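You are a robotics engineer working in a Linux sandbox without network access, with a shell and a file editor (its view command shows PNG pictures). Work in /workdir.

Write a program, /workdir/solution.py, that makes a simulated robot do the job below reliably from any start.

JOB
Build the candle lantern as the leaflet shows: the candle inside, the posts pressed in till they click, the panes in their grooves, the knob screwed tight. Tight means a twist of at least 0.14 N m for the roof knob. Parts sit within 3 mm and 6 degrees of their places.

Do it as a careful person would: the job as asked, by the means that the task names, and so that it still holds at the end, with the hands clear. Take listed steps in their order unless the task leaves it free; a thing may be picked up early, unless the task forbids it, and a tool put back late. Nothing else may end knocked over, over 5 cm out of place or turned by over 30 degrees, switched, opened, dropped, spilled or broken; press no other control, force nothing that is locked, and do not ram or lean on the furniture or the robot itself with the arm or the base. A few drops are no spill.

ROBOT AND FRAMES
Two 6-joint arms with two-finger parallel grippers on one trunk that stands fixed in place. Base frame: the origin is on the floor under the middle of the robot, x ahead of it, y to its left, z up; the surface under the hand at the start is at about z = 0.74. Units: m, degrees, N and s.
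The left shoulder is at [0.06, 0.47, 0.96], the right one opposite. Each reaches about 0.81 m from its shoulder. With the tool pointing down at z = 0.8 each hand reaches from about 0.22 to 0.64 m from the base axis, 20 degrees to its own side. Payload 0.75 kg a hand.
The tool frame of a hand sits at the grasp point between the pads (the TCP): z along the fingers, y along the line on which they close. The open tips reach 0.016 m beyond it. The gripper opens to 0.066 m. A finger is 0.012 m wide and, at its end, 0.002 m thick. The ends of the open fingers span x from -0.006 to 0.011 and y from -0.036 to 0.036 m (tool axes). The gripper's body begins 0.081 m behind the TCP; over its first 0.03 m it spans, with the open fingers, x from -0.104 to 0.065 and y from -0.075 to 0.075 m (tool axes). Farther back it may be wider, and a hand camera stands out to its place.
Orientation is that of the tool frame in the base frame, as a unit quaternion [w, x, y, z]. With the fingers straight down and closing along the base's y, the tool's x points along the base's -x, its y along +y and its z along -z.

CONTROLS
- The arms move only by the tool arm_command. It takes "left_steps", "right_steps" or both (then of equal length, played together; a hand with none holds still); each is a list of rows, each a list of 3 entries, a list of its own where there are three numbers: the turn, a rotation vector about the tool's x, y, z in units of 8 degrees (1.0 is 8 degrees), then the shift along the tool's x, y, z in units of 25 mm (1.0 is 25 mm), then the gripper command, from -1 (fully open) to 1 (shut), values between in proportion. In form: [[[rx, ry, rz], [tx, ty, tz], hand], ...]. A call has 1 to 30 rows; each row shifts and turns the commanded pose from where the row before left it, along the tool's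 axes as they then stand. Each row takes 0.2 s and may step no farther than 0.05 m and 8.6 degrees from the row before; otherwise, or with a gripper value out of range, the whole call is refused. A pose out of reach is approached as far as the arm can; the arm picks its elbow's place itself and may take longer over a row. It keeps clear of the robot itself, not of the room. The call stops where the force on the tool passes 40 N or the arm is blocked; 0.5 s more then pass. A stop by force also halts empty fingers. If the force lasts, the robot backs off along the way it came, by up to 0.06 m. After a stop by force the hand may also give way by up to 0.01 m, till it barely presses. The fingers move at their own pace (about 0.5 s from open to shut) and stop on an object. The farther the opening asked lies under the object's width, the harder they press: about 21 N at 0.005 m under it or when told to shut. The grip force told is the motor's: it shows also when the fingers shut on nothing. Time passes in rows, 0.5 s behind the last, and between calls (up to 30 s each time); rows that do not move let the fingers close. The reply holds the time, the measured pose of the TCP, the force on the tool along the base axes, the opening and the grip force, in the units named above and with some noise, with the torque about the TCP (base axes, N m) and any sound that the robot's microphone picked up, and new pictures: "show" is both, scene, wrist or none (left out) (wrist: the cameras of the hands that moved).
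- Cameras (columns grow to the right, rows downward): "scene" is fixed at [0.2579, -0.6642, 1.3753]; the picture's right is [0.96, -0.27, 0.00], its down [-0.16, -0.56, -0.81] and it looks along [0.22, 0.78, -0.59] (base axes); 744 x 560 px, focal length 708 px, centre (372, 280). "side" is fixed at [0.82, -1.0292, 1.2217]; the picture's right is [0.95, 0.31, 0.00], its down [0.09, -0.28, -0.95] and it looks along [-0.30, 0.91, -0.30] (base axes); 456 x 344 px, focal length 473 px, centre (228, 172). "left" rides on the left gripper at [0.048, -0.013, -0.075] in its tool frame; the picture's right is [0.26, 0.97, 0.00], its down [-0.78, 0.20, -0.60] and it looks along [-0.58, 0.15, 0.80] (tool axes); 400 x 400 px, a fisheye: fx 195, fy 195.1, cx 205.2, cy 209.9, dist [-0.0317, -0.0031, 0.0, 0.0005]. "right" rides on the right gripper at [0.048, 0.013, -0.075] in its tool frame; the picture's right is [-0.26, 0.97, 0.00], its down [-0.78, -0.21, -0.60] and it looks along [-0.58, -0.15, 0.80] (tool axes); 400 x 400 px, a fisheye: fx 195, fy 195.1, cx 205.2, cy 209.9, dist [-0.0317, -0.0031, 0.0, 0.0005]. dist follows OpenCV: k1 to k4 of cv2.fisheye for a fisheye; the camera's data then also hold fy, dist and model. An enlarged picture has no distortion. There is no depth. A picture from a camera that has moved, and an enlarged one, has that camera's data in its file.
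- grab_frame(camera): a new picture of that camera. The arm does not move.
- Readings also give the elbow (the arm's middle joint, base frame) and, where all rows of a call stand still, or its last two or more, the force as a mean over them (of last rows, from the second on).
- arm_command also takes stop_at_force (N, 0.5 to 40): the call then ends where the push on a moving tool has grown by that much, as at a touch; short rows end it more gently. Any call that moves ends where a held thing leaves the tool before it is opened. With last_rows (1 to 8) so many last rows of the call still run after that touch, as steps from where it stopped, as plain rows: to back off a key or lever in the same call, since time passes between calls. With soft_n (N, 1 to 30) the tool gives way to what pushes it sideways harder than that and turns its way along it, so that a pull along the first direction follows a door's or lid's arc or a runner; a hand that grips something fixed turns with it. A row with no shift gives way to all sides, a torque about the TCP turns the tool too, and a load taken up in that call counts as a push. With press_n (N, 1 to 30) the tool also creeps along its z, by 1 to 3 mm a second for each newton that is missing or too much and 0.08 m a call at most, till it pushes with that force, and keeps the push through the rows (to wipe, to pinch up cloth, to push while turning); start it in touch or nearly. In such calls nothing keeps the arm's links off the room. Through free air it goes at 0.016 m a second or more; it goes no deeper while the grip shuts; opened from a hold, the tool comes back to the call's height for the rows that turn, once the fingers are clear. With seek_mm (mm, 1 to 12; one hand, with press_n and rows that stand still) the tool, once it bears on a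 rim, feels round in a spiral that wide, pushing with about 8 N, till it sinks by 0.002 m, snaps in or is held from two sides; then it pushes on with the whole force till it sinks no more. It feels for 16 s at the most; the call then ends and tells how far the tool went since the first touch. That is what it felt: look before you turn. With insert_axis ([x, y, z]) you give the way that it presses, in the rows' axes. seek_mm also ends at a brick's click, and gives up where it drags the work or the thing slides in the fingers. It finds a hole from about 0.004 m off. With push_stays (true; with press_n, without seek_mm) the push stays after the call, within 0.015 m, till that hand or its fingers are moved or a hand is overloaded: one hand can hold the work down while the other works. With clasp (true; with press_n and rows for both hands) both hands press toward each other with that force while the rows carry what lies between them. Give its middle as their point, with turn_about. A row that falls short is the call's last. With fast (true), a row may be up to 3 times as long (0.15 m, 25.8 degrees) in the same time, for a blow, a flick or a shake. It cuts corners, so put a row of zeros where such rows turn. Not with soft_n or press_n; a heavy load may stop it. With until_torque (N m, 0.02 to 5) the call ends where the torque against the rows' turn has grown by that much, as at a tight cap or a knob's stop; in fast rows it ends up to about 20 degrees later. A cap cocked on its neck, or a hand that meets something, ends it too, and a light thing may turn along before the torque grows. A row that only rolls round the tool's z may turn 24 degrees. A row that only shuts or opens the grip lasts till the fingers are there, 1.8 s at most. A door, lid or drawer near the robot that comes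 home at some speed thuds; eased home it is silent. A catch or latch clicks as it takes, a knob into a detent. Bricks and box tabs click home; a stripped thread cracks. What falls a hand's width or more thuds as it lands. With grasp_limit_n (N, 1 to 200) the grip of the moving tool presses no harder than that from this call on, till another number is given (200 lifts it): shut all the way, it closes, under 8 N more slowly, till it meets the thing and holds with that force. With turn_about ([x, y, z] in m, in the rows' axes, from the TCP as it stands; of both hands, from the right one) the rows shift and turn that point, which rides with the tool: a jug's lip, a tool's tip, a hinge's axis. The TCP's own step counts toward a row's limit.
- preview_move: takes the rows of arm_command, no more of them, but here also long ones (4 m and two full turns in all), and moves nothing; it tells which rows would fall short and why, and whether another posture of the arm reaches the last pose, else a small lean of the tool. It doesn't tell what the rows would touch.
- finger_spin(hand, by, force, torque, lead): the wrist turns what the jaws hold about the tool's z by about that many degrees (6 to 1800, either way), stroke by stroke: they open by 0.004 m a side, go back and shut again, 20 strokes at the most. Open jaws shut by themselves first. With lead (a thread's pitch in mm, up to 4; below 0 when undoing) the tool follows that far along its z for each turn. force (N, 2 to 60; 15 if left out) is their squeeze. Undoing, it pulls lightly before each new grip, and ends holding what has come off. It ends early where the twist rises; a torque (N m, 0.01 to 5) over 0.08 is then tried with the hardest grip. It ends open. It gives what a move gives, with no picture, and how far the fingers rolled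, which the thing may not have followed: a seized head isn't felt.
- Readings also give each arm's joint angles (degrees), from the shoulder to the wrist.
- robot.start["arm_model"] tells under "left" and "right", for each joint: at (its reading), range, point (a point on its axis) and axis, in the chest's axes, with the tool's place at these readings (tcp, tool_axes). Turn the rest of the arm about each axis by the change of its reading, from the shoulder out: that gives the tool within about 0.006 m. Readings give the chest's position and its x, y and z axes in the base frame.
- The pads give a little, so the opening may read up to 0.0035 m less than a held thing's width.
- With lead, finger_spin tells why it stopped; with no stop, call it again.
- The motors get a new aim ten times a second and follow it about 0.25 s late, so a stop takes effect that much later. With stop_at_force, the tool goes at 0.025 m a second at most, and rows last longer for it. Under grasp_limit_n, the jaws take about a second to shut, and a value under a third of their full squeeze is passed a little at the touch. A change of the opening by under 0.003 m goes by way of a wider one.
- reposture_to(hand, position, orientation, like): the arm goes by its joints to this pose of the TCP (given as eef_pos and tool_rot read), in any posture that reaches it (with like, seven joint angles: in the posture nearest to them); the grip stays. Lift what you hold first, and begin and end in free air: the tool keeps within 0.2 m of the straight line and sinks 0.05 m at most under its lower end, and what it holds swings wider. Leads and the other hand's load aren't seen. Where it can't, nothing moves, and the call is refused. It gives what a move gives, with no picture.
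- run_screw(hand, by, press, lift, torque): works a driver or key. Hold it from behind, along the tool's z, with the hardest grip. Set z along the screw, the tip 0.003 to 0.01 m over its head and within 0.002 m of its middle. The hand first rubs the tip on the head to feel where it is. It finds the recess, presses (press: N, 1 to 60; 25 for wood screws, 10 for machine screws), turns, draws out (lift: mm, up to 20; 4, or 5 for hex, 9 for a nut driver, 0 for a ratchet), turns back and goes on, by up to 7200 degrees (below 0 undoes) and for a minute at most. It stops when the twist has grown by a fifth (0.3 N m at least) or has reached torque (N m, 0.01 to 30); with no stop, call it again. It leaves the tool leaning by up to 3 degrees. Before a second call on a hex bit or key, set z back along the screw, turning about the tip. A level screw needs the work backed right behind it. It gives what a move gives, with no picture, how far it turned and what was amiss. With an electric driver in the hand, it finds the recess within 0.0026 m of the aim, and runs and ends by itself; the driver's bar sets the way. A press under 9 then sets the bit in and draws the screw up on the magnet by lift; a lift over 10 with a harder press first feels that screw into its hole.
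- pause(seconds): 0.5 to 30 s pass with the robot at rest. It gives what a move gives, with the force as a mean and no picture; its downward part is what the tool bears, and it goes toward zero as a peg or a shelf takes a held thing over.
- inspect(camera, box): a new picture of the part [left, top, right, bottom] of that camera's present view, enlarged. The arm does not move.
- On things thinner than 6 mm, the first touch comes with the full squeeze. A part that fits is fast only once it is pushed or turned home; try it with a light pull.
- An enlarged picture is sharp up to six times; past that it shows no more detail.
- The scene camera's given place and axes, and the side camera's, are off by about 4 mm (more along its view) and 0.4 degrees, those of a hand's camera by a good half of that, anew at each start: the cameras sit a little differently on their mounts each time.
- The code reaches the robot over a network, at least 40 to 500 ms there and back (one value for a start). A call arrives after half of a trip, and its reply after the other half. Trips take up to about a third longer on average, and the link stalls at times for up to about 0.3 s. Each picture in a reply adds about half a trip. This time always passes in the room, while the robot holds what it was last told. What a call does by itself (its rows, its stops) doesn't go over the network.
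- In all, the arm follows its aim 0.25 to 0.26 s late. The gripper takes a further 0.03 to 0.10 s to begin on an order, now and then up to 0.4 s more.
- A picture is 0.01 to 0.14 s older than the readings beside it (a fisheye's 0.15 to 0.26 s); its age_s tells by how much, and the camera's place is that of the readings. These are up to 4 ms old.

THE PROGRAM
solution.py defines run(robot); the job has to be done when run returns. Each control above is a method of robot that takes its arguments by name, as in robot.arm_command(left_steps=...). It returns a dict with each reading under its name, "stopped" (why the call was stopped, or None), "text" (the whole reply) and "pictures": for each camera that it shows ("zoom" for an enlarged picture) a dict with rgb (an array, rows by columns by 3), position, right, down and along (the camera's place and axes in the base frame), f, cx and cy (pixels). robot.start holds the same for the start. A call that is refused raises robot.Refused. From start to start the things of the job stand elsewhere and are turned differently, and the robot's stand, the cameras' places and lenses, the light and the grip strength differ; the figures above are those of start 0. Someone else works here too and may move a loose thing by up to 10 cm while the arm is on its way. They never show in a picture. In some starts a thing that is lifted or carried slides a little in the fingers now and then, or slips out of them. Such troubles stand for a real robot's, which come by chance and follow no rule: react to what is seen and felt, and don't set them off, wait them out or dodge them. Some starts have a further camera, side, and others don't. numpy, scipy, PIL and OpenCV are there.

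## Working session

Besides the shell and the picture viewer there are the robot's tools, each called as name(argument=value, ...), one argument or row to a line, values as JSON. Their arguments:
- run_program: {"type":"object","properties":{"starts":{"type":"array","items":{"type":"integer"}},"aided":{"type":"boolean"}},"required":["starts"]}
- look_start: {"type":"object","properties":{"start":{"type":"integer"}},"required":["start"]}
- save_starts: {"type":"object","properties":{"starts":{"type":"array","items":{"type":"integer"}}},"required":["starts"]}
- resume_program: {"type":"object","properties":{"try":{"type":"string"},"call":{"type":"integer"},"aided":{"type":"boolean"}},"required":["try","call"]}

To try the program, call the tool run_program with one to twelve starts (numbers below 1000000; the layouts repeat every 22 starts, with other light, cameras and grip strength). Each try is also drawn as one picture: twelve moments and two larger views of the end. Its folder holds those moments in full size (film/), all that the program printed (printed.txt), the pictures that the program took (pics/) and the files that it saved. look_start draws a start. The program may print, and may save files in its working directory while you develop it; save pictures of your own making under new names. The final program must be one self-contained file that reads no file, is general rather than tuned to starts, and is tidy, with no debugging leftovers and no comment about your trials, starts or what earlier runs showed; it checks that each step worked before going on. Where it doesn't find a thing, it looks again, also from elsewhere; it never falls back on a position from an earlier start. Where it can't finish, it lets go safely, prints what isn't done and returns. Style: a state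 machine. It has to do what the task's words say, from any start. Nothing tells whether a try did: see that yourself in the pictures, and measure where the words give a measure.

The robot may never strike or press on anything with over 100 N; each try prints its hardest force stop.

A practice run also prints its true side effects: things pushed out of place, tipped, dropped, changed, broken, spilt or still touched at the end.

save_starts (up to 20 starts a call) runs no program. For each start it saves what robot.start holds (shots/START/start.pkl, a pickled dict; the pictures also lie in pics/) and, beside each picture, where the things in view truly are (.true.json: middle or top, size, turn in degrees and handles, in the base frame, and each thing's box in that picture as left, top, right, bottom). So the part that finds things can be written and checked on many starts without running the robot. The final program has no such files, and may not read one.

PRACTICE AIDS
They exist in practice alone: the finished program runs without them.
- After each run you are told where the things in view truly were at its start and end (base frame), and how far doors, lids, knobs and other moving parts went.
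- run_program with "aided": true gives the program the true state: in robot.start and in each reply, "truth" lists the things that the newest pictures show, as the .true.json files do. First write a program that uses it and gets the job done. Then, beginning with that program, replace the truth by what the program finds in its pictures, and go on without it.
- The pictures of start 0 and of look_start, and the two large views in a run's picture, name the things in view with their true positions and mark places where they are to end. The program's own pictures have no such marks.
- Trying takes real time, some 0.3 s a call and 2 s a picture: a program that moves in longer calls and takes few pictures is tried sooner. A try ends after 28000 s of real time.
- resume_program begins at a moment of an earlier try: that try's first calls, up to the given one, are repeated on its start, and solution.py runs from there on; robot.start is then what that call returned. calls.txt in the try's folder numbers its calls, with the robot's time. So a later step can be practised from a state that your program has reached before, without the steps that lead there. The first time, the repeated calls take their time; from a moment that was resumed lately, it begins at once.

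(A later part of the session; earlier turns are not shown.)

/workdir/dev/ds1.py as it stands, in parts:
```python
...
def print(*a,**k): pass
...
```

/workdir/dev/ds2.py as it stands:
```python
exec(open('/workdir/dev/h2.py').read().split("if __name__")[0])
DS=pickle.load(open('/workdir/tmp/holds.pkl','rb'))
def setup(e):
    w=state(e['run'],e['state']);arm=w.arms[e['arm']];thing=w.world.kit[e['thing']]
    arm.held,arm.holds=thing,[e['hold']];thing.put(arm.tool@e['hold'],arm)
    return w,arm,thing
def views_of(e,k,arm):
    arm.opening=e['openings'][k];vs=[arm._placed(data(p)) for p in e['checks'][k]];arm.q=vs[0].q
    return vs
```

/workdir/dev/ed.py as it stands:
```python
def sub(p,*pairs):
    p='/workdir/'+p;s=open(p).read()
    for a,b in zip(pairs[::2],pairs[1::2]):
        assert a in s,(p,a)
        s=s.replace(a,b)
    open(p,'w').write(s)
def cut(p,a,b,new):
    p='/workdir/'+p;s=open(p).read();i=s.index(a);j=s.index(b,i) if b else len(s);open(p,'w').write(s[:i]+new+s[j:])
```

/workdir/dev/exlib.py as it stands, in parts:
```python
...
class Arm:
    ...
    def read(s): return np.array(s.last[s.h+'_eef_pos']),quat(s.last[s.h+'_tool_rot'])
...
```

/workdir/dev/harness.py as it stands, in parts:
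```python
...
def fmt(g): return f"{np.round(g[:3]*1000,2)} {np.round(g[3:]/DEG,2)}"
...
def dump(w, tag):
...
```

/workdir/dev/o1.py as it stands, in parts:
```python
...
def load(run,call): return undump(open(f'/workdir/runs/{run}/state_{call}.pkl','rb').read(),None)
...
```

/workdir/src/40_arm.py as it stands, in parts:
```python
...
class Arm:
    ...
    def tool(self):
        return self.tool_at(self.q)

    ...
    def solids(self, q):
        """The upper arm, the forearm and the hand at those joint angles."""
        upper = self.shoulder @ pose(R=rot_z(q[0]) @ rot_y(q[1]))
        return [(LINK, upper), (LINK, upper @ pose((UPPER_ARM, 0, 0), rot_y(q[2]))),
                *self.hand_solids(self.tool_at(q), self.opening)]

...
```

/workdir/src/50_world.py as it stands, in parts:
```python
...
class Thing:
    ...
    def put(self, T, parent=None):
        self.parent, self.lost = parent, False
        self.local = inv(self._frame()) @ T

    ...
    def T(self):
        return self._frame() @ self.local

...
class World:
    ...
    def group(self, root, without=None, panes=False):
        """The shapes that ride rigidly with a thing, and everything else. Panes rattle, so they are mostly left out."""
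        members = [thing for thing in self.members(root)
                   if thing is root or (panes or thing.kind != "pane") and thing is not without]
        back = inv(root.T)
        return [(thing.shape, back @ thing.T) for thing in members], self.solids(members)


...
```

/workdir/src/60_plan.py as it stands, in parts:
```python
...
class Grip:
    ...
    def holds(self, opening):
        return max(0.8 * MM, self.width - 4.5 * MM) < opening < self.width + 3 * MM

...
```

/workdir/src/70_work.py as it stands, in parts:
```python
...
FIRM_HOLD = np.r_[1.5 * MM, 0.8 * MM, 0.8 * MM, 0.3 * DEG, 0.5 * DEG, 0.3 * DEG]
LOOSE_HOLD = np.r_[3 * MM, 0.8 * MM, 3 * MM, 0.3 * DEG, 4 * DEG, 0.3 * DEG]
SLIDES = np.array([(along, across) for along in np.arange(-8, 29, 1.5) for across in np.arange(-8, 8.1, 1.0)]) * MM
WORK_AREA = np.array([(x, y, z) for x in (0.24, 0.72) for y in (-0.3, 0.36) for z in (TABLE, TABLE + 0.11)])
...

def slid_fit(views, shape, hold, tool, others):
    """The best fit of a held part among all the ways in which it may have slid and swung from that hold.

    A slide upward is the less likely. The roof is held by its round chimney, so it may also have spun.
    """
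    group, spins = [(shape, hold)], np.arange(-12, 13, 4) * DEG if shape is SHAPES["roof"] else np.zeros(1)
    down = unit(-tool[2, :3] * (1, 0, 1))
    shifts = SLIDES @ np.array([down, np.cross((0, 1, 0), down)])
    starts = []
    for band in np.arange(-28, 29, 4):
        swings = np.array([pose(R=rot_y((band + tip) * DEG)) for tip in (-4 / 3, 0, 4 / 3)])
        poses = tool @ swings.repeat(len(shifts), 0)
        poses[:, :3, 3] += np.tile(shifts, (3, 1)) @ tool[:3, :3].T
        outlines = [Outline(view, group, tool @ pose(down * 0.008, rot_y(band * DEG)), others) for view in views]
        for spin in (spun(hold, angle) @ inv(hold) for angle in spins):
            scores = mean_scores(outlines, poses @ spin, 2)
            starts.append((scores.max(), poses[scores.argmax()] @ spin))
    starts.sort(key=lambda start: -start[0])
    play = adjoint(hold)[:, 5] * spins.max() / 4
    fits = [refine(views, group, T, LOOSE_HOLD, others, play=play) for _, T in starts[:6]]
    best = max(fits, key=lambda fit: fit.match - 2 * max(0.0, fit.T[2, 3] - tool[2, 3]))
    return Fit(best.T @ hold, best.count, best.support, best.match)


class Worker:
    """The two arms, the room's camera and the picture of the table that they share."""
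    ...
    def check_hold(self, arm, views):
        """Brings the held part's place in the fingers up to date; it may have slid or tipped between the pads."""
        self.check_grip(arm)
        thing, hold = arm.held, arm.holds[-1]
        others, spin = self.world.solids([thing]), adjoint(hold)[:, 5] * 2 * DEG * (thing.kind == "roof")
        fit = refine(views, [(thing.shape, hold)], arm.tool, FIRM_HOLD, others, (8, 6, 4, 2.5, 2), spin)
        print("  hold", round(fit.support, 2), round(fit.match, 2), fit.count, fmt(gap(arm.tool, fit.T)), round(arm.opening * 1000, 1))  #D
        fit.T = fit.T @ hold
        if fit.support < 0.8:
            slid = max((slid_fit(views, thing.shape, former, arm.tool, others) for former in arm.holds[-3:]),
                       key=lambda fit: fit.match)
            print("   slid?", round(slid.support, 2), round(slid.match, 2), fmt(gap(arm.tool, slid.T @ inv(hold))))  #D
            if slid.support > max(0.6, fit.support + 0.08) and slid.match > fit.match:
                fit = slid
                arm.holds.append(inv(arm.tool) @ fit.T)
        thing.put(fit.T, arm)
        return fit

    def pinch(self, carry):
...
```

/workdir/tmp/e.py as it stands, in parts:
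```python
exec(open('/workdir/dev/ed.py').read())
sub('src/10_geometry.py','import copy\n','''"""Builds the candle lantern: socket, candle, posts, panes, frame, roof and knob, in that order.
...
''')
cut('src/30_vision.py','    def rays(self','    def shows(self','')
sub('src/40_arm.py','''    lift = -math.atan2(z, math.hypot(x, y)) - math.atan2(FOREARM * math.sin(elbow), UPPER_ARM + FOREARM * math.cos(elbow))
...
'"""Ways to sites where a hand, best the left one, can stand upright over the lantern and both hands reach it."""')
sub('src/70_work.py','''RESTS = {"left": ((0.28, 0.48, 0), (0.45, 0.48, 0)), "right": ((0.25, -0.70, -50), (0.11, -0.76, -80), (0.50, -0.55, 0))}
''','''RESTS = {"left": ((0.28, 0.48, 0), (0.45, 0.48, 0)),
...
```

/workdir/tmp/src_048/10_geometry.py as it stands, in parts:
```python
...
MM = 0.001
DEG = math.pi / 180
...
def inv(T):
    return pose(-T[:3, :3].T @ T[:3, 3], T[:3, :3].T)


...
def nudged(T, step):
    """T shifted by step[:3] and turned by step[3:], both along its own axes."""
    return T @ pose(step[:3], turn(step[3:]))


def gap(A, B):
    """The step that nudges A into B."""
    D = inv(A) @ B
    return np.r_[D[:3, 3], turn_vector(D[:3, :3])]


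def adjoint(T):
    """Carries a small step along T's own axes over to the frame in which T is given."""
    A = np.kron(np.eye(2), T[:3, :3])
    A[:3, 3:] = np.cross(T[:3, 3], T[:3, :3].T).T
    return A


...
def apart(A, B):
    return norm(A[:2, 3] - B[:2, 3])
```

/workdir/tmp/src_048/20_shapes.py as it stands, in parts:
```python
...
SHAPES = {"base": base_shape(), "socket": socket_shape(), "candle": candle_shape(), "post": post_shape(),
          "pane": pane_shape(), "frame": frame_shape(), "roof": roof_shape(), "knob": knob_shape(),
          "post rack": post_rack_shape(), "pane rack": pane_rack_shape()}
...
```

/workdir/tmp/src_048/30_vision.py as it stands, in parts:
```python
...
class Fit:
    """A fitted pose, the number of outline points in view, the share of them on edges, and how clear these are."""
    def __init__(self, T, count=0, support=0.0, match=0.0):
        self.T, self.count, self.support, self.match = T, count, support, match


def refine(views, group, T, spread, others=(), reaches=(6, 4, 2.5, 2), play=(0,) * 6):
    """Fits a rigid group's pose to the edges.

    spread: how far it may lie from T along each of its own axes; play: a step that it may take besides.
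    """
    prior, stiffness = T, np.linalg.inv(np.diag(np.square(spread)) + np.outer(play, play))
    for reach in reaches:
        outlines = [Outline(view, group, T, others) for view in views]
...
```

```bash
cd /workdir && cp -r src tmp/src_049 && cat dev/h2.py dev/dv.py dev/ds4.py dev/y2.py && cat src/60_plan.py | sed -n 1,140p
```

```text
exec(open('/workdir/dev/dv.py').read()); machine()
import re
def calls_pics(R):
    """call number -> picture"""
    calls=[l.split() for l in open(f'/workdir/runs/{R}/calls.txt')];ns=[int(c[0]) for c in calls if c[-1] in('grab_frame','inspect')]
    ps=[p for p in pics(R) if not os.path.basename(p).startswith('000')]
    assert len(ps)==len(ns),(len(ps),len(ns))
    return dict(zip(ns,ps))
if __name__=='__main__':
    R='033_start13';P=calls_pics(R);w=state(R,439) if os.path.exists(f'runs/{R}/state_439.pkl') else state(R,max(int(re.findall(r'\d+',f)[-1]) for f in glob.glob(f'runs/{R}/state_*') if int(re.findall(r'\d+',f)[-1])<448))
    arm=w.arms[1];arm.opening=.033;ims=[]
    for n in [k for k in P if 448<k<515]:print(n,P[n][-14:],end='; ')
    for n in (451,453,468,485,502,513):
        v=arm._placed(data(P[n]));g,o=w.world.group(w.base);ims.append(draw(v,[(g,w.base.T)],1.5))
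    montage(ims,'tmp/a.png',3)
import glob,json,pickle,os,sys
for _f in sorted(glob.glob('/workdir/src/[1-8]*.py')): exec(compile(open(_f).read(),_f,'exec'))
np.set_printoptions(precision=4,suppress=True,linewidth=200)
sys.path.insert(0,'/workdir')
from montage import montage
def load(p):
    p=p[:-4] if p.endswith('.png') else p
    d=json.load(open(p+'.json'));d['rgb']=cv2.imread(p+'.png')[:,:,::-1].copy();return View(d)
NAMES={'lantern base':'base','candle socket':'socket','red pillar candle':'candle','amber glass pane':'pane','top frame':'frame','lantern roof':'roof','lantern post':'post','roof knob':'knob','post rack':'post rack','pane rack':'pane rack'}
def truth_of(things):
    out={}
    for t in things:
        if t['name'] in NAMES:
            n=NAMES[t['name']];z=t['foot_top_z'][0]+(TENON*MM if n=='post' else 0)
            out.setdefault(n,[]).append(upright(t['centre'][0],t['centre'][1],z,t['yaw']*DEG))
    return out
def truth(s):
    L=[]
    for f in glob.glob(f'/workdir/shots/{s}/pics/*.true.json'):
        for t in json.load(open(f))['things']:
            if not any(t['name']==u['name'] and t['centre']==u['centre'] for u in L): L.append(t)
    return truth_of(L)
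def G(n): return [(SHAPES[n],np.eye(4))]
def draw(view,items,scale=2,others=(),crop=False):
    im=cv2.resize(view.rgb[:,:,::-1],None,fx=scale,fy=scale,interpolation=cv2.INTER_CUBIC);allp=[]
    for k,(g,T) in enumerate(items):
        o=Outline(view,g,T,list(others)+[(s,T2@l) for j,(g2,T2) in enumerate(items) if j!=k for s,l in g2])
        for p in o.pixels:
            q=(p+0.5)*scale-0.5;allp.append(q);cv2.circle(im,tuple(np.rint(q*16).astype(int)),16,[(255,255,0),(0,255,0),(255,0,255),(255,80,80)][k%4],-1,cv2.LINE_AA,4)
    if crop and allp:
        a=np.maximum(np.min(allp,0)-25,0).astype(int);b=(np.max(allp,0)+25).astype(int);im=im[a[1]:b[1],a[0]:b[0]]
    return im
def show(T): return f"[{T[0,3]*1000:.1f} {T[1,3]*1000:.1f} {T[2,3]*1000:.1f}] yaw {yaw_of(T)/DEG:.1f} lean {np.round(T[:2,2]/DEG,1)}"
def grid(view,g,T,r=0.02,st=0.001,blur=1.5,yaws=(0,)):
    a=np.arange(-r,r+1e-9,st);best=None
    for y in yaws:
        T0=T@pose(R=rot_z(y*DEG));P=np.array([shifted(T0,(x,yy,0)) for x in a for yy in a]);s=Outline(view,g,T0).scores(P,blur)
        if best is None or s.max()>best[0]: best=(s.max(),P[s.argmax()])
    return best[1]
class FakeRobot:
    def __init__(s,start): s.start=pickle.load(open(f'/workdir/shots/{start}/start.pkl','rb'))
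def world_from(tr,noise=0,rng=np.random.default_rng(0)):
    w=World();common=np.r_[rng.normal(0,3*noise,2),0]
    def nz(T): return nudged(shifted(T,common),np.r_[rng.normal(0,noise,2),0,0,0,rng.normal(0,noise*8)])
    for n in tr:
        if n not in('post','pane'): w.one(n).put(nz(pose((*tr[n][0][:2,3],TABLE),tr[n][0][:3,:3])));w.one(n).home=w.one(n).T
    w.edge=.255
    return w
def fmt(g): return f"{np.round(g[:3]*1000,2)} {np.round(g[3:]/DEG,2)}"
def state(run,n):
    class U(pickle.Unpickler):
        def persistent_load(s,pid): return (TOPPLED[pid[1][0]][pid[1][1]] if isinstance(pid[1],tuple) else SHAPES[pid[1]]) if pid[0]=="shape" else globals()[pid[1]]
    return U(open(f'/workdir/runs/{run}/state_{n}.pkl','rb')).load()
def data(p):
    p=p[:-4] if p.endswith('.png') else p
    d=json.load(open(p+'.json'));d['rgb']=cv2.imread(p+'.png')[:,:,::-1].copy();return d
def machine():
    g=globals();src=''.join(l for l in open('/workdir/src/90_machine.py') if not l.rstrip().endswith('#D'));exec(compile(src,'90','exec'),g)
def pics(run,cam=None):
    """pictures in order of the calls that took them"""
    return [f for f in sorted(glob.glob(f'/workdir/runs/{run}/pics/*.png')) if cam is None or cam in os.path.basename(f)]
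exec(open('/workdir/dev/ds2.py').read())
E=[e for e in DS if e['kind']=='pane'];R=pickle.load(open('tmp/cands.pkl','rb'))
n=0
b0=[];b1=[]
for e,rows in zip(E,R):
    line=[];flag=False
    for k,(c,s) in enumerate(rows):
        b=max(c,key=lambda x:x[0]+x[1]);g=s[3];big=max(abs(g[0])/3e-3,abs(g[2])/4e-3,abs(g[4])/(2*DEG))>1
        b0.append(c[0][0]);b1.append(b[0])
        t=f'{b[0]:.2f}/{b[1]:.2f}'
        if big and s[0]+s[1]>b[0]+b[1]-0.02: t+=f'*{s[0]:.2f}/{s[1]:.2f}({g[0]*1e3:.0f},{g[2]*1e3:.0f},{g[4]/DEG:.0f}°)';flag=True
        if b[0]<.8: flag=True
        line.append(t)
    if flag: print(e['run'],e['call'],' '.join(line[:7]))
print(np.percentile(b0,[5,10,25,50]),np.percentile(b1,[5,10,25,50]))



# ---------------------------------------------------------------- grasps and paths

class Grip:
    """How a part is held and set in (mm, degrees, N).

    width: across the pads; height: of the pinch on the part; depth: of the pinch along the fingers from the TCP;
    folds: the part's symmetry about its axis; play: how much wider the fingers open; sink: how far the part slides
    into its seat, under that push; spots: where it may be pinched, the deeper the better; twists: of the pads against
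    its faces; lead: how far ahead of the spot leaning fingers stand, so that their low corners lie on it.
    """

    def __init__(self, width, height, depth, folds, play, sink=0, push=0, spots=((0, 0, 0),), twists=(0,), steepest=40,
                 lead=0):
        self.width, self.height, self.depth, self.sink = width * MM, height * MM, depth * MM, sink * MM
        self.push, self.lead = push, lead * MM
        self.turns = np.arange(folds) * 2 * math.pi / folds
        self.pitches = np.arange(0, steepest + 1, 10) * DEG
        self.ways = [pose(np.array(spot) * MM, rot_z(twist * DEG)) for spot in spots for twist in twists]
        self.opening = min(FULL_OPENING, self.width + play * MM)

    def holds(self, opening):
        return max(0.8 * MM, self.width - 4.5 * MM) < opening < self.width + 3 * MM

    def tool(self, pitch, way):
        """The tool's pose in the part's frame."""
        corner = max(0.0, self.depth - 0.009) * math.sin(pitch)
        reach = self.depth + max(0.0, pitch - 40 * DEG) * 0.015
        ahead = self.lead if pitch else 0.0
        return way @ pose((ahead, 0, self.height + corner), pointing(0, pitch)) @ pose((0, 0, -reach))


ROUND = 18
EASE = 10 * DEG
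GRIPS = {
    "socket": Grip(46, 12.5, 12, ROUND, play=14, sink=RECESS_DEPTH, push=6),
    "candle": Grip(39, 37, 2, ROUND, play=18, sink=13, push=6, steepest=50),
    "post": Grip(18, 72, 2, 4, play=12, sink=TENON, push=14),
    "pane": Grip(3, 72, 2, 2, play=15, sink=POST_TOP, push=5, spots=((2, 0, 0), (11, 0, 4), (11, 0, 8), (11, 0, 12))),
    "frame": Grip(22, 7.5, 11, 4, play=14, sink=9, push=8, spots=((0, -44, 0), (0, 44, 0))),
    "roof": Grip(34, 46, 8, 4, play=18, sink=SPIGOT, push=7, twists=(0, 45)),
    "knob": Grip(26.6, 14.5, 8, ROUND, play=16, sink=12, push=4, steepest=50),
}
HANDLES = {
    "base": Grip(42.3, 20.5, 16, 4, play=12, push=6, spots=((0, -44.85, 0), (0, 44.85, 0)), lead=5),
    "post": Grip(18, 56, 2, 4, play=12, steepest=20),
    "pane": Grip(3, 56, 6, 2, play=13),
}


class Carry:
    """A planned move of a part: the arm, the tool's pose in the part's frame, and where the part is to go."""

    def __init__(self, merit, thing, grip, arm, pitch, grasp, goal):
        self.merit, self.thing, self.grip = merit, thing, grip
        self.arm, self.pitch, self.grasp, self.goal = arm, pitch, grasp, goal


def spun(T, angle):
    return T @ pose(R=rot_z(angle))


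def best_stance(arm, tools, rise, opening, obstacles, above=0.0):
    """Of the tool poses, the one with the most reach to spare and room around it, up to rise above it.

    Returns its merit, from 0 to 1, and its number, or None if none has a merit above the given one.
    """
    ranked = []
    for k, T in enumerate(tools):
        slack = min(arm.slack(T), arm.slack(lifted(T, rise)))
        if slack > 0:
            sideways = abs(arm.joints(T)[5]) / math.pi
            ranked.append((min(1.0, 0.3 + slack / (28 * DEG)) * (1 - 0.25 * sideways ** 2), k))
    best = None
    for ease, k in sorted(ranked, reverse=True):
        room = 1.0
        for height in (0.0, 0.025, 0.06):
            if ease * room > above:
                hand = arm.hand_solids(lifted(tools[k], height), opening)
                room = min(room, (clearance(hand[:2], obstacles) + 0.001) / 0.012,
                           (min(clearance(hand[2:], obstacles), room_clearance(hand[2:])) - 0.003) / 0.016)
        if ease * room > above:
            above, best = ease * room, (ease * room, k)
    return best


def plan_carry(world, arms, thing, goals, sink=0.0, pitches=None, beside=(), drag=False):
    """The best way to take the thing to one of the goals; beside are things that the fingers may come near.

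    With drag, the thing is a handle: it keeps its turn, and what it stands in comes along.
    """
    grip = (HANDLES if drag else GRIPS)[thing.kind]
    here = world.solids([thing, *beside])
    there = world.solids([*world.members(thing.root), *beside]) if drag else here
    best = None
    for pitch in grip.pitches if pitches is None else pitches:
        for arm in arms:
            for way in grip.ways:
                liking = (1 - 0.5 * pitch - 10 * way[0, 3]) * (1 - 30 * way[2, 3])
                liking *= 0.75 ** thing.failures.count((arm, pitch))
                tool = grip.tool(pitch, way)
                grasps = [spun(np.eye(4), angle) @ tool for angle in grip.turns]
                for choice in np.arange(len(grasps)).reshape((-1, 1) if drag else (1, -1)):
                    floor = (best.merit if best else 0.03) / liking
                    take = best_stance(arm, [thing.T @ grasps[k] for k in choice], 0.03, grip.opening, here, floor)
                    if take is None:
                        continue
                    ends = [spun(goal, angle) for goal in goals for angle in grip.turns[choice]]
                    leave = best_stance(arm, [end @ tool for end in ends], sink + 0.02, grip.opening, there, floor)
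                    if leave is not None:
                        k = choice[take[1]]
                        best = Carry(min(take[0], leave[0]) * liking, thing, grip, arm, pitch, grasps[k],
                                     spun(ends[leave[1]], -grip.turns[k]))
    return best


def within_reach(arm, T, ease=0.0):
    """T, drawn toward the shoulder as far as the arm needs, and so far again that its elbow has that ease."""
    for _ in range(60):
        q = arm.joints(T)
        if q[2] > JOINT_LOW[2] + ease and q[1] < JOINT_HIGH[1]:
            break
        T = shifted(T, unit((arm.shoulder[:3, 3] - T[:3, 3]) * (1, 1, 0)) * 0.004)
    return T


def plan_path(world, arm, goal, pace):
    """Joint angles that lead up, over and down to goal, no higher than the things in the way demand."""
    start = arm.tool
    held = [thing for thing in world.things if thing.root.parent is arm]
    obstacles = world.solids(held)

    def room(T):
        bodies = arm.hand_solids(T, arm.asked if not held else arm.opening)
        bodies += [(thing.shape, T @ inv(start) @ thing.T) for thing in held]
        return min(clearance(bodies, obstacles), room_clearance(bodies))

    ample = 0.048 if held and arm.held.kind in ("candle", "post", "pane") else 0.03
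    needed = min(ample, 0.9 * max(room(start), 0.01), 0.9 * max(room(goal), 0.01))
```

```bash
cd /workdir && cat > dev/ds5.py <<'EOF'
exec(open('/workdir/dev/ds2.py').read())
E=[e for e in DS if e['kind']=='pane'];R=pickle.load(open('tmp/cands.pkl','rb'))
A=[];B=[];dA=[];dB=[]
for e,rows in zip(E,R):
    a=[];b=[]
    for k,(c,s) in enumerate(rows):
        best=max(c,key=lambda x:x[0]+x[1])
        if k and best[0]>.85: a.append(c[0][3]);b.append(best[3])
    if len(a)>=3:
        a=np.array(a);b=np.array(b)
        A.append(a.mean(0));B.append(b.mean(0));dA+=list(a-a.mean(0));dB+=list(b-b.mean(0))
sc=np.r_[[MM]*3,[DEG]*3]
for n,X in (('mean single',A),('mean multi',B),('scatter single',dA),('scatter multi',dB)):
    X=np.array(X)/sc;print(n,X.mean(0).round(2),X.std(0).round(2),np.abs(X).max(0).round(2))
EOF
python3 dev/ds5.py; python3 dev/ds4.py
```

```text
mean single [ 0.27  0.17 -0.33 -0.09 -0.11 -0.02] [0.69 0.38 0.85 0.17 0.38 0.13] [1.81 0.95 2.92 0.56 1.13 0.42]
mean multi [ 0.63  0.1  -0.17 -0.15 -0.27  0.01] [1.01 0.47 0.76 0.12 0.22 0.12] [3.03 1.37 1.99 0.45 0.95 0.3 ]
scatter single [-0.  0.  0. -0.  0.  0.] [0.24 0.11 0.24 0.1  0.28 0.07] [1.3  0.88 1.05 0.64 2.38 0.51]
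scatter multi [-0. -0.  0.  0. -0.  0.] [0.11 0.07 0.2  0.07 0.1  0.05] [0.95 0.58 1.33 0.4  0.63 0.53]
043_start86 402 0.94/0.65 0.92/0.48*0.87/0.53(-1,-3,-7°) 0.94/0.55 0.94/0.57 0.98/0.62
043_start90 309 0.89/0.56*0.90/0.62(1,7,-1°) 0.83/0.50 0.88/0.52 0.81/0.49*0.76/0.53(5,0,-15°)
046_start110 373 0.88/0.51*0.92/0.52(-2,-5,-1°) 0.54/0.35*0.72/0.50(2,-1,-7°) 0.51/0.32*0.58/0.40(8,24,-9°)
046_start111 341 0.90/0.61 0.92/0.50 0.92/0.56 0.99/0.59 0.85/0.53*0.87/0.59(-0,-2,-3°) 0.95/0.59
046_start111 380 0.98/0.62 0.88/0.52*0.81/0.58(8,2,-2°) 0.90/0.54 0.92/0.56 0.92/0.55 0.94/0.56
046_start113 361 0.88/0.66 0.72/0.52*0.92/0.64(0,17,-0°) 0.71/0.50*0.92/0.63(0,16,-0°) 0.63/0.49*0.96/0.70(0,16,-2°) 0.77/0.53*0.96/0.67(0,16,-2°) 0.74/0.54*0.95/0.68(-0,16,-2°)
046_start115 330 0.87/0.63*0.99/0.62(-2,9,-7°) 0.74/0.46*0.95/0.58(1,12,0°) 0.76/0.47*0.94/0.60(1,12,0°) 0.65/0.40*0.87/0.50(0,9,3°) 0.82/0.46*0.77/0.59(-2,5,-8°) 0.82/0.47*0.77/0.55(-1,6,-5°)
046_start116 272 0.95/0.57 0.95/0.52 0.88/0.50*0.96/0.55(4,4,-1°) 0.87/0.50*0.94/0.55(4,4,-1°) 0.88/0.51*0.95/0.56(4,4,-1°)
046_start117 308 0.97/0.62 0.94/0.56 0.59/0.37*0.91/0.53(4,3,-5°) 0.56/0.37*0.87/0.52(4,3,-5°) 0.64/0.42*0.77/0.46(1,-7,-4°)
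046_start117 348 1.00/0.65 0.88/0.52 0.90/0.56 0.87/0.54*0.96/0.57(3,14,-0°) 0.86/0.53*0.90/0.55(2,11,0°) 0.89/0.54
046_start117 425 0.89/0.53*0.98/0.57(-4,16,-0°) 0.84/0.58*0.97/0.61(-4,16,-1°) 0.65/0.44*0.91/0.59(-6,10,1°) 0.65/0.44*0.91/0.58(-8,6,1°)
046_start119 359 1.00/0.64 0.89/0.54*0.90/0.54(2,6,-1°) 0.93/0.59 0.69/0.47*0.90/0.57(2,5,-3°) 0.65/0.45*0.90/0.56(2,5,-3°) 0.49/0.35*0.81/0.57(2,5,-6°) 0.49/0.37*0.87/0.58(2,6,-6°)
046_start119 436 0.98/0.66 0.88/0.53*0.86/0.60(2,4,-1°) 0.88/0.59*0.96/0.60(-1,6,0°) 0.88/0.63*0.89/0.64(-1,5,0°)
046_start121 303 0.86/0.55 0.96/0.56*0.95/0.57(1,5,0°) 0.99/0.62 0.99/0.62
046_start131 425 0.97/0.56 0.88/0.51*0.89/0.57(2,2,-4°) 0.92/0.59 0.90/0.60
046_start131 450 0.97/0.53 0.93/0.59*0.95/0.60(-2,-5,-1°) 0.96/0.62*0.97/0.62(-2,-5,-1°) 0.86/0.57*0.97/0.61(-2,-5,-1°) 0.98/0.62*0.99/0.62(-2,-5,-1°)
048_start220 348 0.88/0.55*0.86/0.67(10,-1,2°) 0.84/0.48*0.87/0.59(-3,10,-8°) 0.85/0.50*0.86/0.59(1,12,-0°) 0.86/0.50*0.86/0.59(1,11,-1°) 0.83/0.49*0.97/0.60(-1,12,-0°) 0.79/0.40*0.82/0.53(-1,10,-6°) 0.73/0.55*0.92/0.62(3,11,-3°)
048_start220 443 1.00/0.59 0.52/0.34*0.93/0.52(3,4,-6°) 0.53/0.27*0.65/0.43(5,18,-11°) 0.43/0.30*1.00/0.58(4,4,-17°) 0.48/0.31*0.99/0.61(4,4,-17°) 0.50/0.32*0.99/0.66(4,4,-17°)
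048_start233 255 1.00/0.67 0.95/0.61 0.99/0.63 0.98/0.61 0.99/0.64 0.63/0.41*0.89/0.53(-1,3,14°) 0.49/0.36*0.53/0.41(7,5,-8°)
048_start233 446 0.54/0.39*0.95/0.67(10,7,-16°) 0.47/0.27*0.82/0.57(7,-9,-10°) 0.53/0.32*0.76/0.56(2,-1,-14°) 0.58/0.33*0.72/0.50(8,-0,-16°) 0.52/0.30*0.75/0.49(8,-3,-17°) 0.49/0.32*0.66/0.48(8,0,-17°) 0.52/0.30*0.60/0.48(0,2,-13°)
048_start233 565 0.99/0.67*1.00/0.70(-1,-2,-7°) 0.91/0.63 0.94/0.64 0.98/0.67
048_start234 306 0.93/0.68 0.85/0.49*0.85/0.62(1,2,-6°) 0.86/0.50*0.97/0.62(3,4,0°) 0.80/0.50*0.96/0.62(3,3,0°)
048_start234 373 0.98/0.53 0.86/0.48 0.91/0.53 0.83/0.53*0.83/0.53(1,-8,-0°)
048_start234 408 0.93/0.56 0.89/0.55*0.91/0.57(3,-2,-4°) 0.84/0.52*0.90/0.55(2,-3,-4°) 0.88/0.55*0.90/0.56(1,-5,-4°)
048_start235 412 0.87/0.45*0.84/0.53(3,6,-1°) 0.87/0.49*0.86/0.50(-1,-8,-0°) 0.91/0.53 0.95/0.54
048_start236 371 0.97/0.63 0.93/0.53*0.91/0.54(-0,-5,-0°) 0.93/0.55 0.94/0.57
048_start236 433 0.97/0.52 0.90/0.62*0.93/0.61(1,5,0°) 0.88/0.61*0.96/0.62(1,5,0°) 0.90/0.62*0.97/0.62(1,5,0°)
048_start236 461 1.00/0.62 0.85/0.53*0.88/0.57(3,2,-4°) 0.80/0.50*0.96/0.59(2,2,-4°) 0.97/0.61
048_start239 405 1.00/0.51 0.91/0.56*0.84/0.61(-1,-4,-7°) 0.91/0.56 0.66/0.38*0.96/0.57(-3,-2,13°) 0.62/0.37*0.98/0.63(-3,-2,13°) 0.58/0.35*0.97/0.62(-3,-2,13°)
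048_start240 349 0.97/0.59 0.91/0.56*0.94/0.57(0,-4,-1°) 0.90/0.59*0.94/0.61(1,-4,-1°) 0.88/0.59
048_start241 368 0.87/0.59 0.79/0.53 0.85/0.54 0.87/0.54
049_start233 308 1.00/0.63*0.99/0.65(-3,-5,-9°) 0.93/0.55 0.95/0.58 0.97/0.61
049_start240 356 0.93/0.55*0.90/0.71(1,-4,-0°) 0.93/0.60 0.97/0.61 0.97/0.63
049_start241 361 0.82/0.53 0.83/0.51 0.88/0.50*0.83/0.53(3,-2,-3°) 0.82/0.49*0.76/0.53(0,-4,-9°)
049_start241 391 0.87/0.56 0.80/0.54 0.86/0.55 0.86/0.56
049_start241 424 0.80/0.50*0.81/0.51(-1,-5,-1°) 0.91/0.43 0.86/0.45 0.90/0.47
049_start245 322 0.97/0.48 0.97/0.50 0.89/0.55 0.84/0.58*0.93/0.59(1,5,1°) 0.85/0.57*0.92/0.58(1,8,1°) 0.84/0.53*0.95/0.65(2,5,-3°) 0.81/0.54*0.91/0.67(2,5,-3°)
049_start245 650 0.51/0.26*0.69/0.50(-3,11,-19°) 0.63/0.36*0.92/0.53(-7,2,-1°) 0.63/0.43*0.95/0.64(-7,2,-1°) 0.63/0.42*0.94/0.61(-7,1,-2°)
049_start248 330 0.78/0.48*0.87/0.59(1,5,-3°) 0.74/0.44*0.85/0.53(2,6,-0°) 0.70/0.47*0.84/0.55(2,7,-0°) 0.76/0.46*0.90/0.56(2,6,-0°)
049_start249 356 0.97/0.60 0.84/0.57*0.88/0.59(-0,1,-3°) 0.90/0.55*0.97/0.62(-1,-0,-3°) 0.84/0.56*0.89/0.59(-0,-0,-3°) 0.96/0.63*0.95/0.63(-0,-0,-3°)
049_start253 261 0.98/0.71*0.97/0.74(-1,-4,-5°) 0.94/0.67 0.91/0.70 0.96/0.71
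049_start254 308 0.96/0.64 0.95/0.57 0.96/0.59*0.97/0.57(-1,4,-0°) 0.97/0.59
[0.5074 0.5881 0.7853 0.9004] [0.6058 0.7911 0.9018 0.9464]
```

```bash
cd /workdir && python3 - <<'EOF'
exec(open('/workdir/dev/ed.py').read())
sub('src/30_vision.py','''        self.T, self.count, self.support, self.match = T, count, support, match
''','''        self.T, self.count, self.support, self.match = T, count, support, match

    @property
    def merit(self):
        return self.support + self.match

    def onto(self, local):
        """The same fit, as the pose of a body that lies at local in the fitted group."""
        return Fit(self.T @ local, self.count, self.support, self.match)
''')
sub('src/70_work.py','''SLIDES = np''','''NUDGES = np.array([(x, y, 0, 0, 0, 0) for x in (0, -1.2, 1.2, -2.4, 2.4) for y in (0, -0.7, 0.7)]) * MM
SLIDES = np''')
sub('src/70_work.py','''def slid_fit(''','''def firm_fit(views, shape, hold, tool, others):
    """The fit of a held part that has kept that hold. A pane's close edges are easily mixed up: it gets many tries."""
    spin = adjoint(hold)[:, 5] * 2 * DEG * (shape is SHAPES["roof"])
    fits = [refine(views, [(shape, hold)], nudged(tool, nudge), FIRM_HOLD, others, (8, 6, 4, 2.5, 2), spin)
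            for nudge in NUDGES[:None if shape.clear else 1]]
    return max(fits, key=lambda fit: fit.merit - 10 * apart(fit.T, tool)).onto(hold)


def slid_fit(''')
sub('src/70_work.py','''    fits = [refine(views, group, T, LOOSE_HOLD, others, play=play) for _, T in starts[:6]]
    best = max(fits, key=lambda fit: fit.match - 2 * max(0.0, fit.T[2, 3] - tool[2, 3]))
    return Fit(best.T @ hold, best.count, best.support, best.match)
''','''    fits = [refine(views, group, T, LOOSE_HOLD, others, play=play) for _, T in starts[:8]]
    return max(fits, key=lambda fit: fit.merit - 4 * max(0.0, fit.T[2, 3] - tool[2, 3])).onto(hold)
''')
cut('src/70_work.py','''        thing, hold = arm.held, arm.holds[-1]
''','''        thing.put(fit.T, arm)
        return fit
''','''        thing, others = arm.held, self.world.solids([arm.held])
        fit = firm_fit(views, thing.shape, arm.holds[-1], arm.tool, others)
        print("  hold", round(fit.support, 2), round(fit.match, 2), fit.count, fmt(gap(arm.tool, fit.T @ inv(arm.holds[-1]))), round(arm.opening * 1000, 1))  #D
        if fit.support < 0.85:
            formers = arm.holds[:1] + arm.holds[1:][-2:]
            fits = [firm_fit(views, thing.shape, hold, arm.tool, others) for hold in formers[:-1]]
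            fits += [slid_fit(views, thing.shape, hold, arm.tool, others) for hold in formers]
            slid = max(fits, key=lambda fit: fit.merit)
            print("   slid?", round(slid.support, 2), round(slid.match, 2), fmt(gap(arm.tool, slid.T @ inv(arm.holds[-1]))))  #D
            if slid.support > 0.6 and slid.merit > fit.merit + 0.15:
                fit = slid
                arm.holds.append(inv(arm.tool) @ fit.T)
''')
EOF
cat dev/ed.py; sed -n '/def check_hold/,/def pinch/p' src/70_work.py; grep -n "def apart" -A4 src/10_geometry.py
```

```text
def sub(p,*pairs):
    p='/workdir/'+p;s=open(p).read()
    for a,b in zip(pairs[::2],pairs[1::2]):
        assert a in s,(p,a)
        s=s.replace(a,b)
    open(p,'w').write(s)
def cut(p,a,b,new):
    p='/workdir/'+p;s=open(p).read();i=s.index(a);j=s.index(b,i) if b else len(s);open(p,'w').write(s[:i]+new+s[j:])
    def check_hold(self, arm, views):
        """Brings the held part's place in the fingers up to date; it may have slid or tipped between the pads."""
        self.check_grip(arm)
        thing, others = arm.held, self.world.solids([arm.held])
        fit = firm_fit(views, thing.shape, arm.holds[-1], arm.tool, others)
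        print("  hold", round(fit.support, 2), round(fit.match, 2), fit.count, fmt(gap(arm.tool, fit.T @ inv(arm.holds[-1]))), round(arm.opening * 1000, 1))  #D
        if fit.support < 0.85:
            formers = arm.holds[:1] + arm.holds[1:][-2:]
            fits = [firm_fit(views, thing.shape, hold, arm.tool, others) for hold in formers[:-1]]
            fits += [slid_fit(views, thing.shape, hold, arm.tool, others) for hold in formers]
            slid = max(fits, key=lambda fit: fit.merit)
            print("   slid?", round(slid.support, 2), round(slid.match, 2), fmt(gap(arm.tool, slid.T @ inv(arm.holds[-1]))))  #D
            if slid.support > 0.6 and slid.merit > fit.merit + 0.15:
                fit = slid
                arm.holds.append(inv(arm.tool) @ fit.T)
        thing.put(fit.T, arm)
        return fit

    def pinch(self, carry):
114:def apart(A, B):
115-    return norm(A[:2, 3] - B[:2, 3])
```

```bash
cd /workdir && cat > dev/ds6.py <<'EOF'
exec(open('/workdir/dev/ds2.py').read())
import time,multiprocessing as mp,io,contextlib
cv2.setNumThreads(1)
OLD=dict(globals());exec(compile(open('/workdir/tmp/src_049/70_work.py').read(),'old','exec'),OLD)
def seq(e,check):
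    w,arm,thing=setup(e);rows=[]
    for k in range(len(e['checks'])):
        vs=views_of(e,k,arm);n=len(arm.holds)
        try:
            with contextlib.redirect_stdout(io.StringIO()): f=check(w,arm,vs)
        except Trouble: rows.append(None);continue
        rows.append((f.support,f.match,f.count,gap(arm.tool,f.T@inv(e['hold'])),len(arm.holds)>n))
    return rows
def job(e): return seq(e,Worker.check_hold),(seq(e,OLD['Worker'].check_hold) if e['kind']!='pane' else None)
if __name__=='__main__':
    kinds=sys.argv[1].split(',');E=[e for e in DS if e['kind'] in kinds]
    with mp.Pool(2) as p: R=p.map(job,E,1)
    pickle.dump((E,R),open(f'tmp/seq_{sys.argv[1]}.pkl','wb'))
    def txt(rows):
        return ' '.join('--' if r is None else f'{r[0]:.2f}/{r[1]:.2f}'+(f'*({r[3][0]*1e3:.0f},{r[3][2]*1e3:.0f},{r[3][4]/DEG:.0f}°)' if r[4] else '') for r in rows[:9])
    for e,(a,b) in zip(E,R):
        fa=[bool(r and r[4]) for r in a];fb=[bool(r and r[4]) for r in b] if b else None
        if (fb is None and (any(fa) or min(r[0] for r in a if r)<.8)) or (fb is not None and (fa!=fb or any(fa))):
            print(e['kind'],e['run'],e['call'],txt(a))
            if b and fa!=fb: print('      old:',txt(b))
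EOF
time python3 dev/ds6.py pane
```

```text
pane 046_start110 373 0.88/0.51 0.72/0.50*(2,-1,-7°) 0.86/0.45
pane 046_start113 361 0.88/0.66 0.92/0.64*(0,17,-0°) 0.93/0.63 0.95/0.69 0.96/0.67 0.95/0.68
pane 046_start115 330 0.87/0.63 0.95/0.58*(1,12,0°) 0.95/0.60 0.89/0.50*(1,9,3°) 0.94/0.52 0.92/0.53
pane 046_start117 308 0.97/0.62 0.94/0.56 0.91/0.53*(4,3,-5°) 0.89/0.51 0.92/0.53
pane 046_start117 425 0.89/0.53 0.98/0.61*(-4,17,-0°) 0.97/0.61 0.98/0.62
pane 046_start119 359 1.00/0.64 0.89/0.54 0.93/0.59 0.90/0.57*(2,5,-3°) 0.90/0.56 0.84/0.57 0.87/0.58 0.94/0.65*(2,6,-9°) 0.91/0.61
pane 048_start220 348 0.88/0.55 0.84/0.48 0.85/0.50 0.86/0.50 0.97/0.60*(-1,12,-0°) 0.96/0.53 0.99/0.58 0.89/0.50*(-0,12,14°) 0.94/0.59
pane 048_start220 443 1.00/0.59 0.93/0.52*(3,4,-6°) 0.65/0.43*(5,18,-11°) 1.00/0.58*(4,4,-17°) 0.99/0.61 1.00/0.65
pane 048_start233 255 1.00/0.67 0.95/0.61 0.99/0.63 0.98/0.61 0.99/0.64 0.89/0.53*(-1,3,14°) 0.98/0.62*(-10,1,52°) 0.98/0.67 0.96/0.68
pane 048_start233 446 0.99/0.64*(10,8,-17°) 0.82/0.57*(7,-9,-10°) 0.89/0.58*(12,12,-15°) 0.94/0.63 0.97/0.65 0.97/0.63 0.83/0.61 0.96/0.64 0.96/0.64
pane 048_start234 306 0.93/0.68 0.85/0.49 0.86/0.50 0.96/0.62*(3,3,0°)
pane 048_start236 461 1.00/0.62 0.85/0.53 0.96/0.59*(2,2,-4°) 0.96/0.61
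pane 048_start239 405 1.00/0.51 0.91/0.56 0.91/0.56 0.96/0.57*(-3,-2,13°) 0.98/0.63 0.98/0.62
pane 048_start241 368 0.87/0.59 0.79/0.53 0.85/0.54 0.87/0.54
pane 049_start241 391 0.87/0.56 0.80/0.54 0.86/0.55 0.86/0.56
pane 049_start245 322 0.97/0.48 0.97/0.50 0.89/0.55 0.84/0.58 0.85/0.57 0.95/0.65*(2,5,-3°) 0.93/0.66 0.91/0.71 0.89/0.70
pane 049_start245 650 0.75/0.48*(-7,4,-27°) 0.92/0.53*(-7,2,-1°) 0.96/0.64 0.95/0.60
pane 049_start248 330 0.87/0.59*(1,5,-3°) 0.84/0.53 0.85/0.56 0.90/0.57
real	2m28.325s
user	4m51.501s
sys	0m1.824s
```

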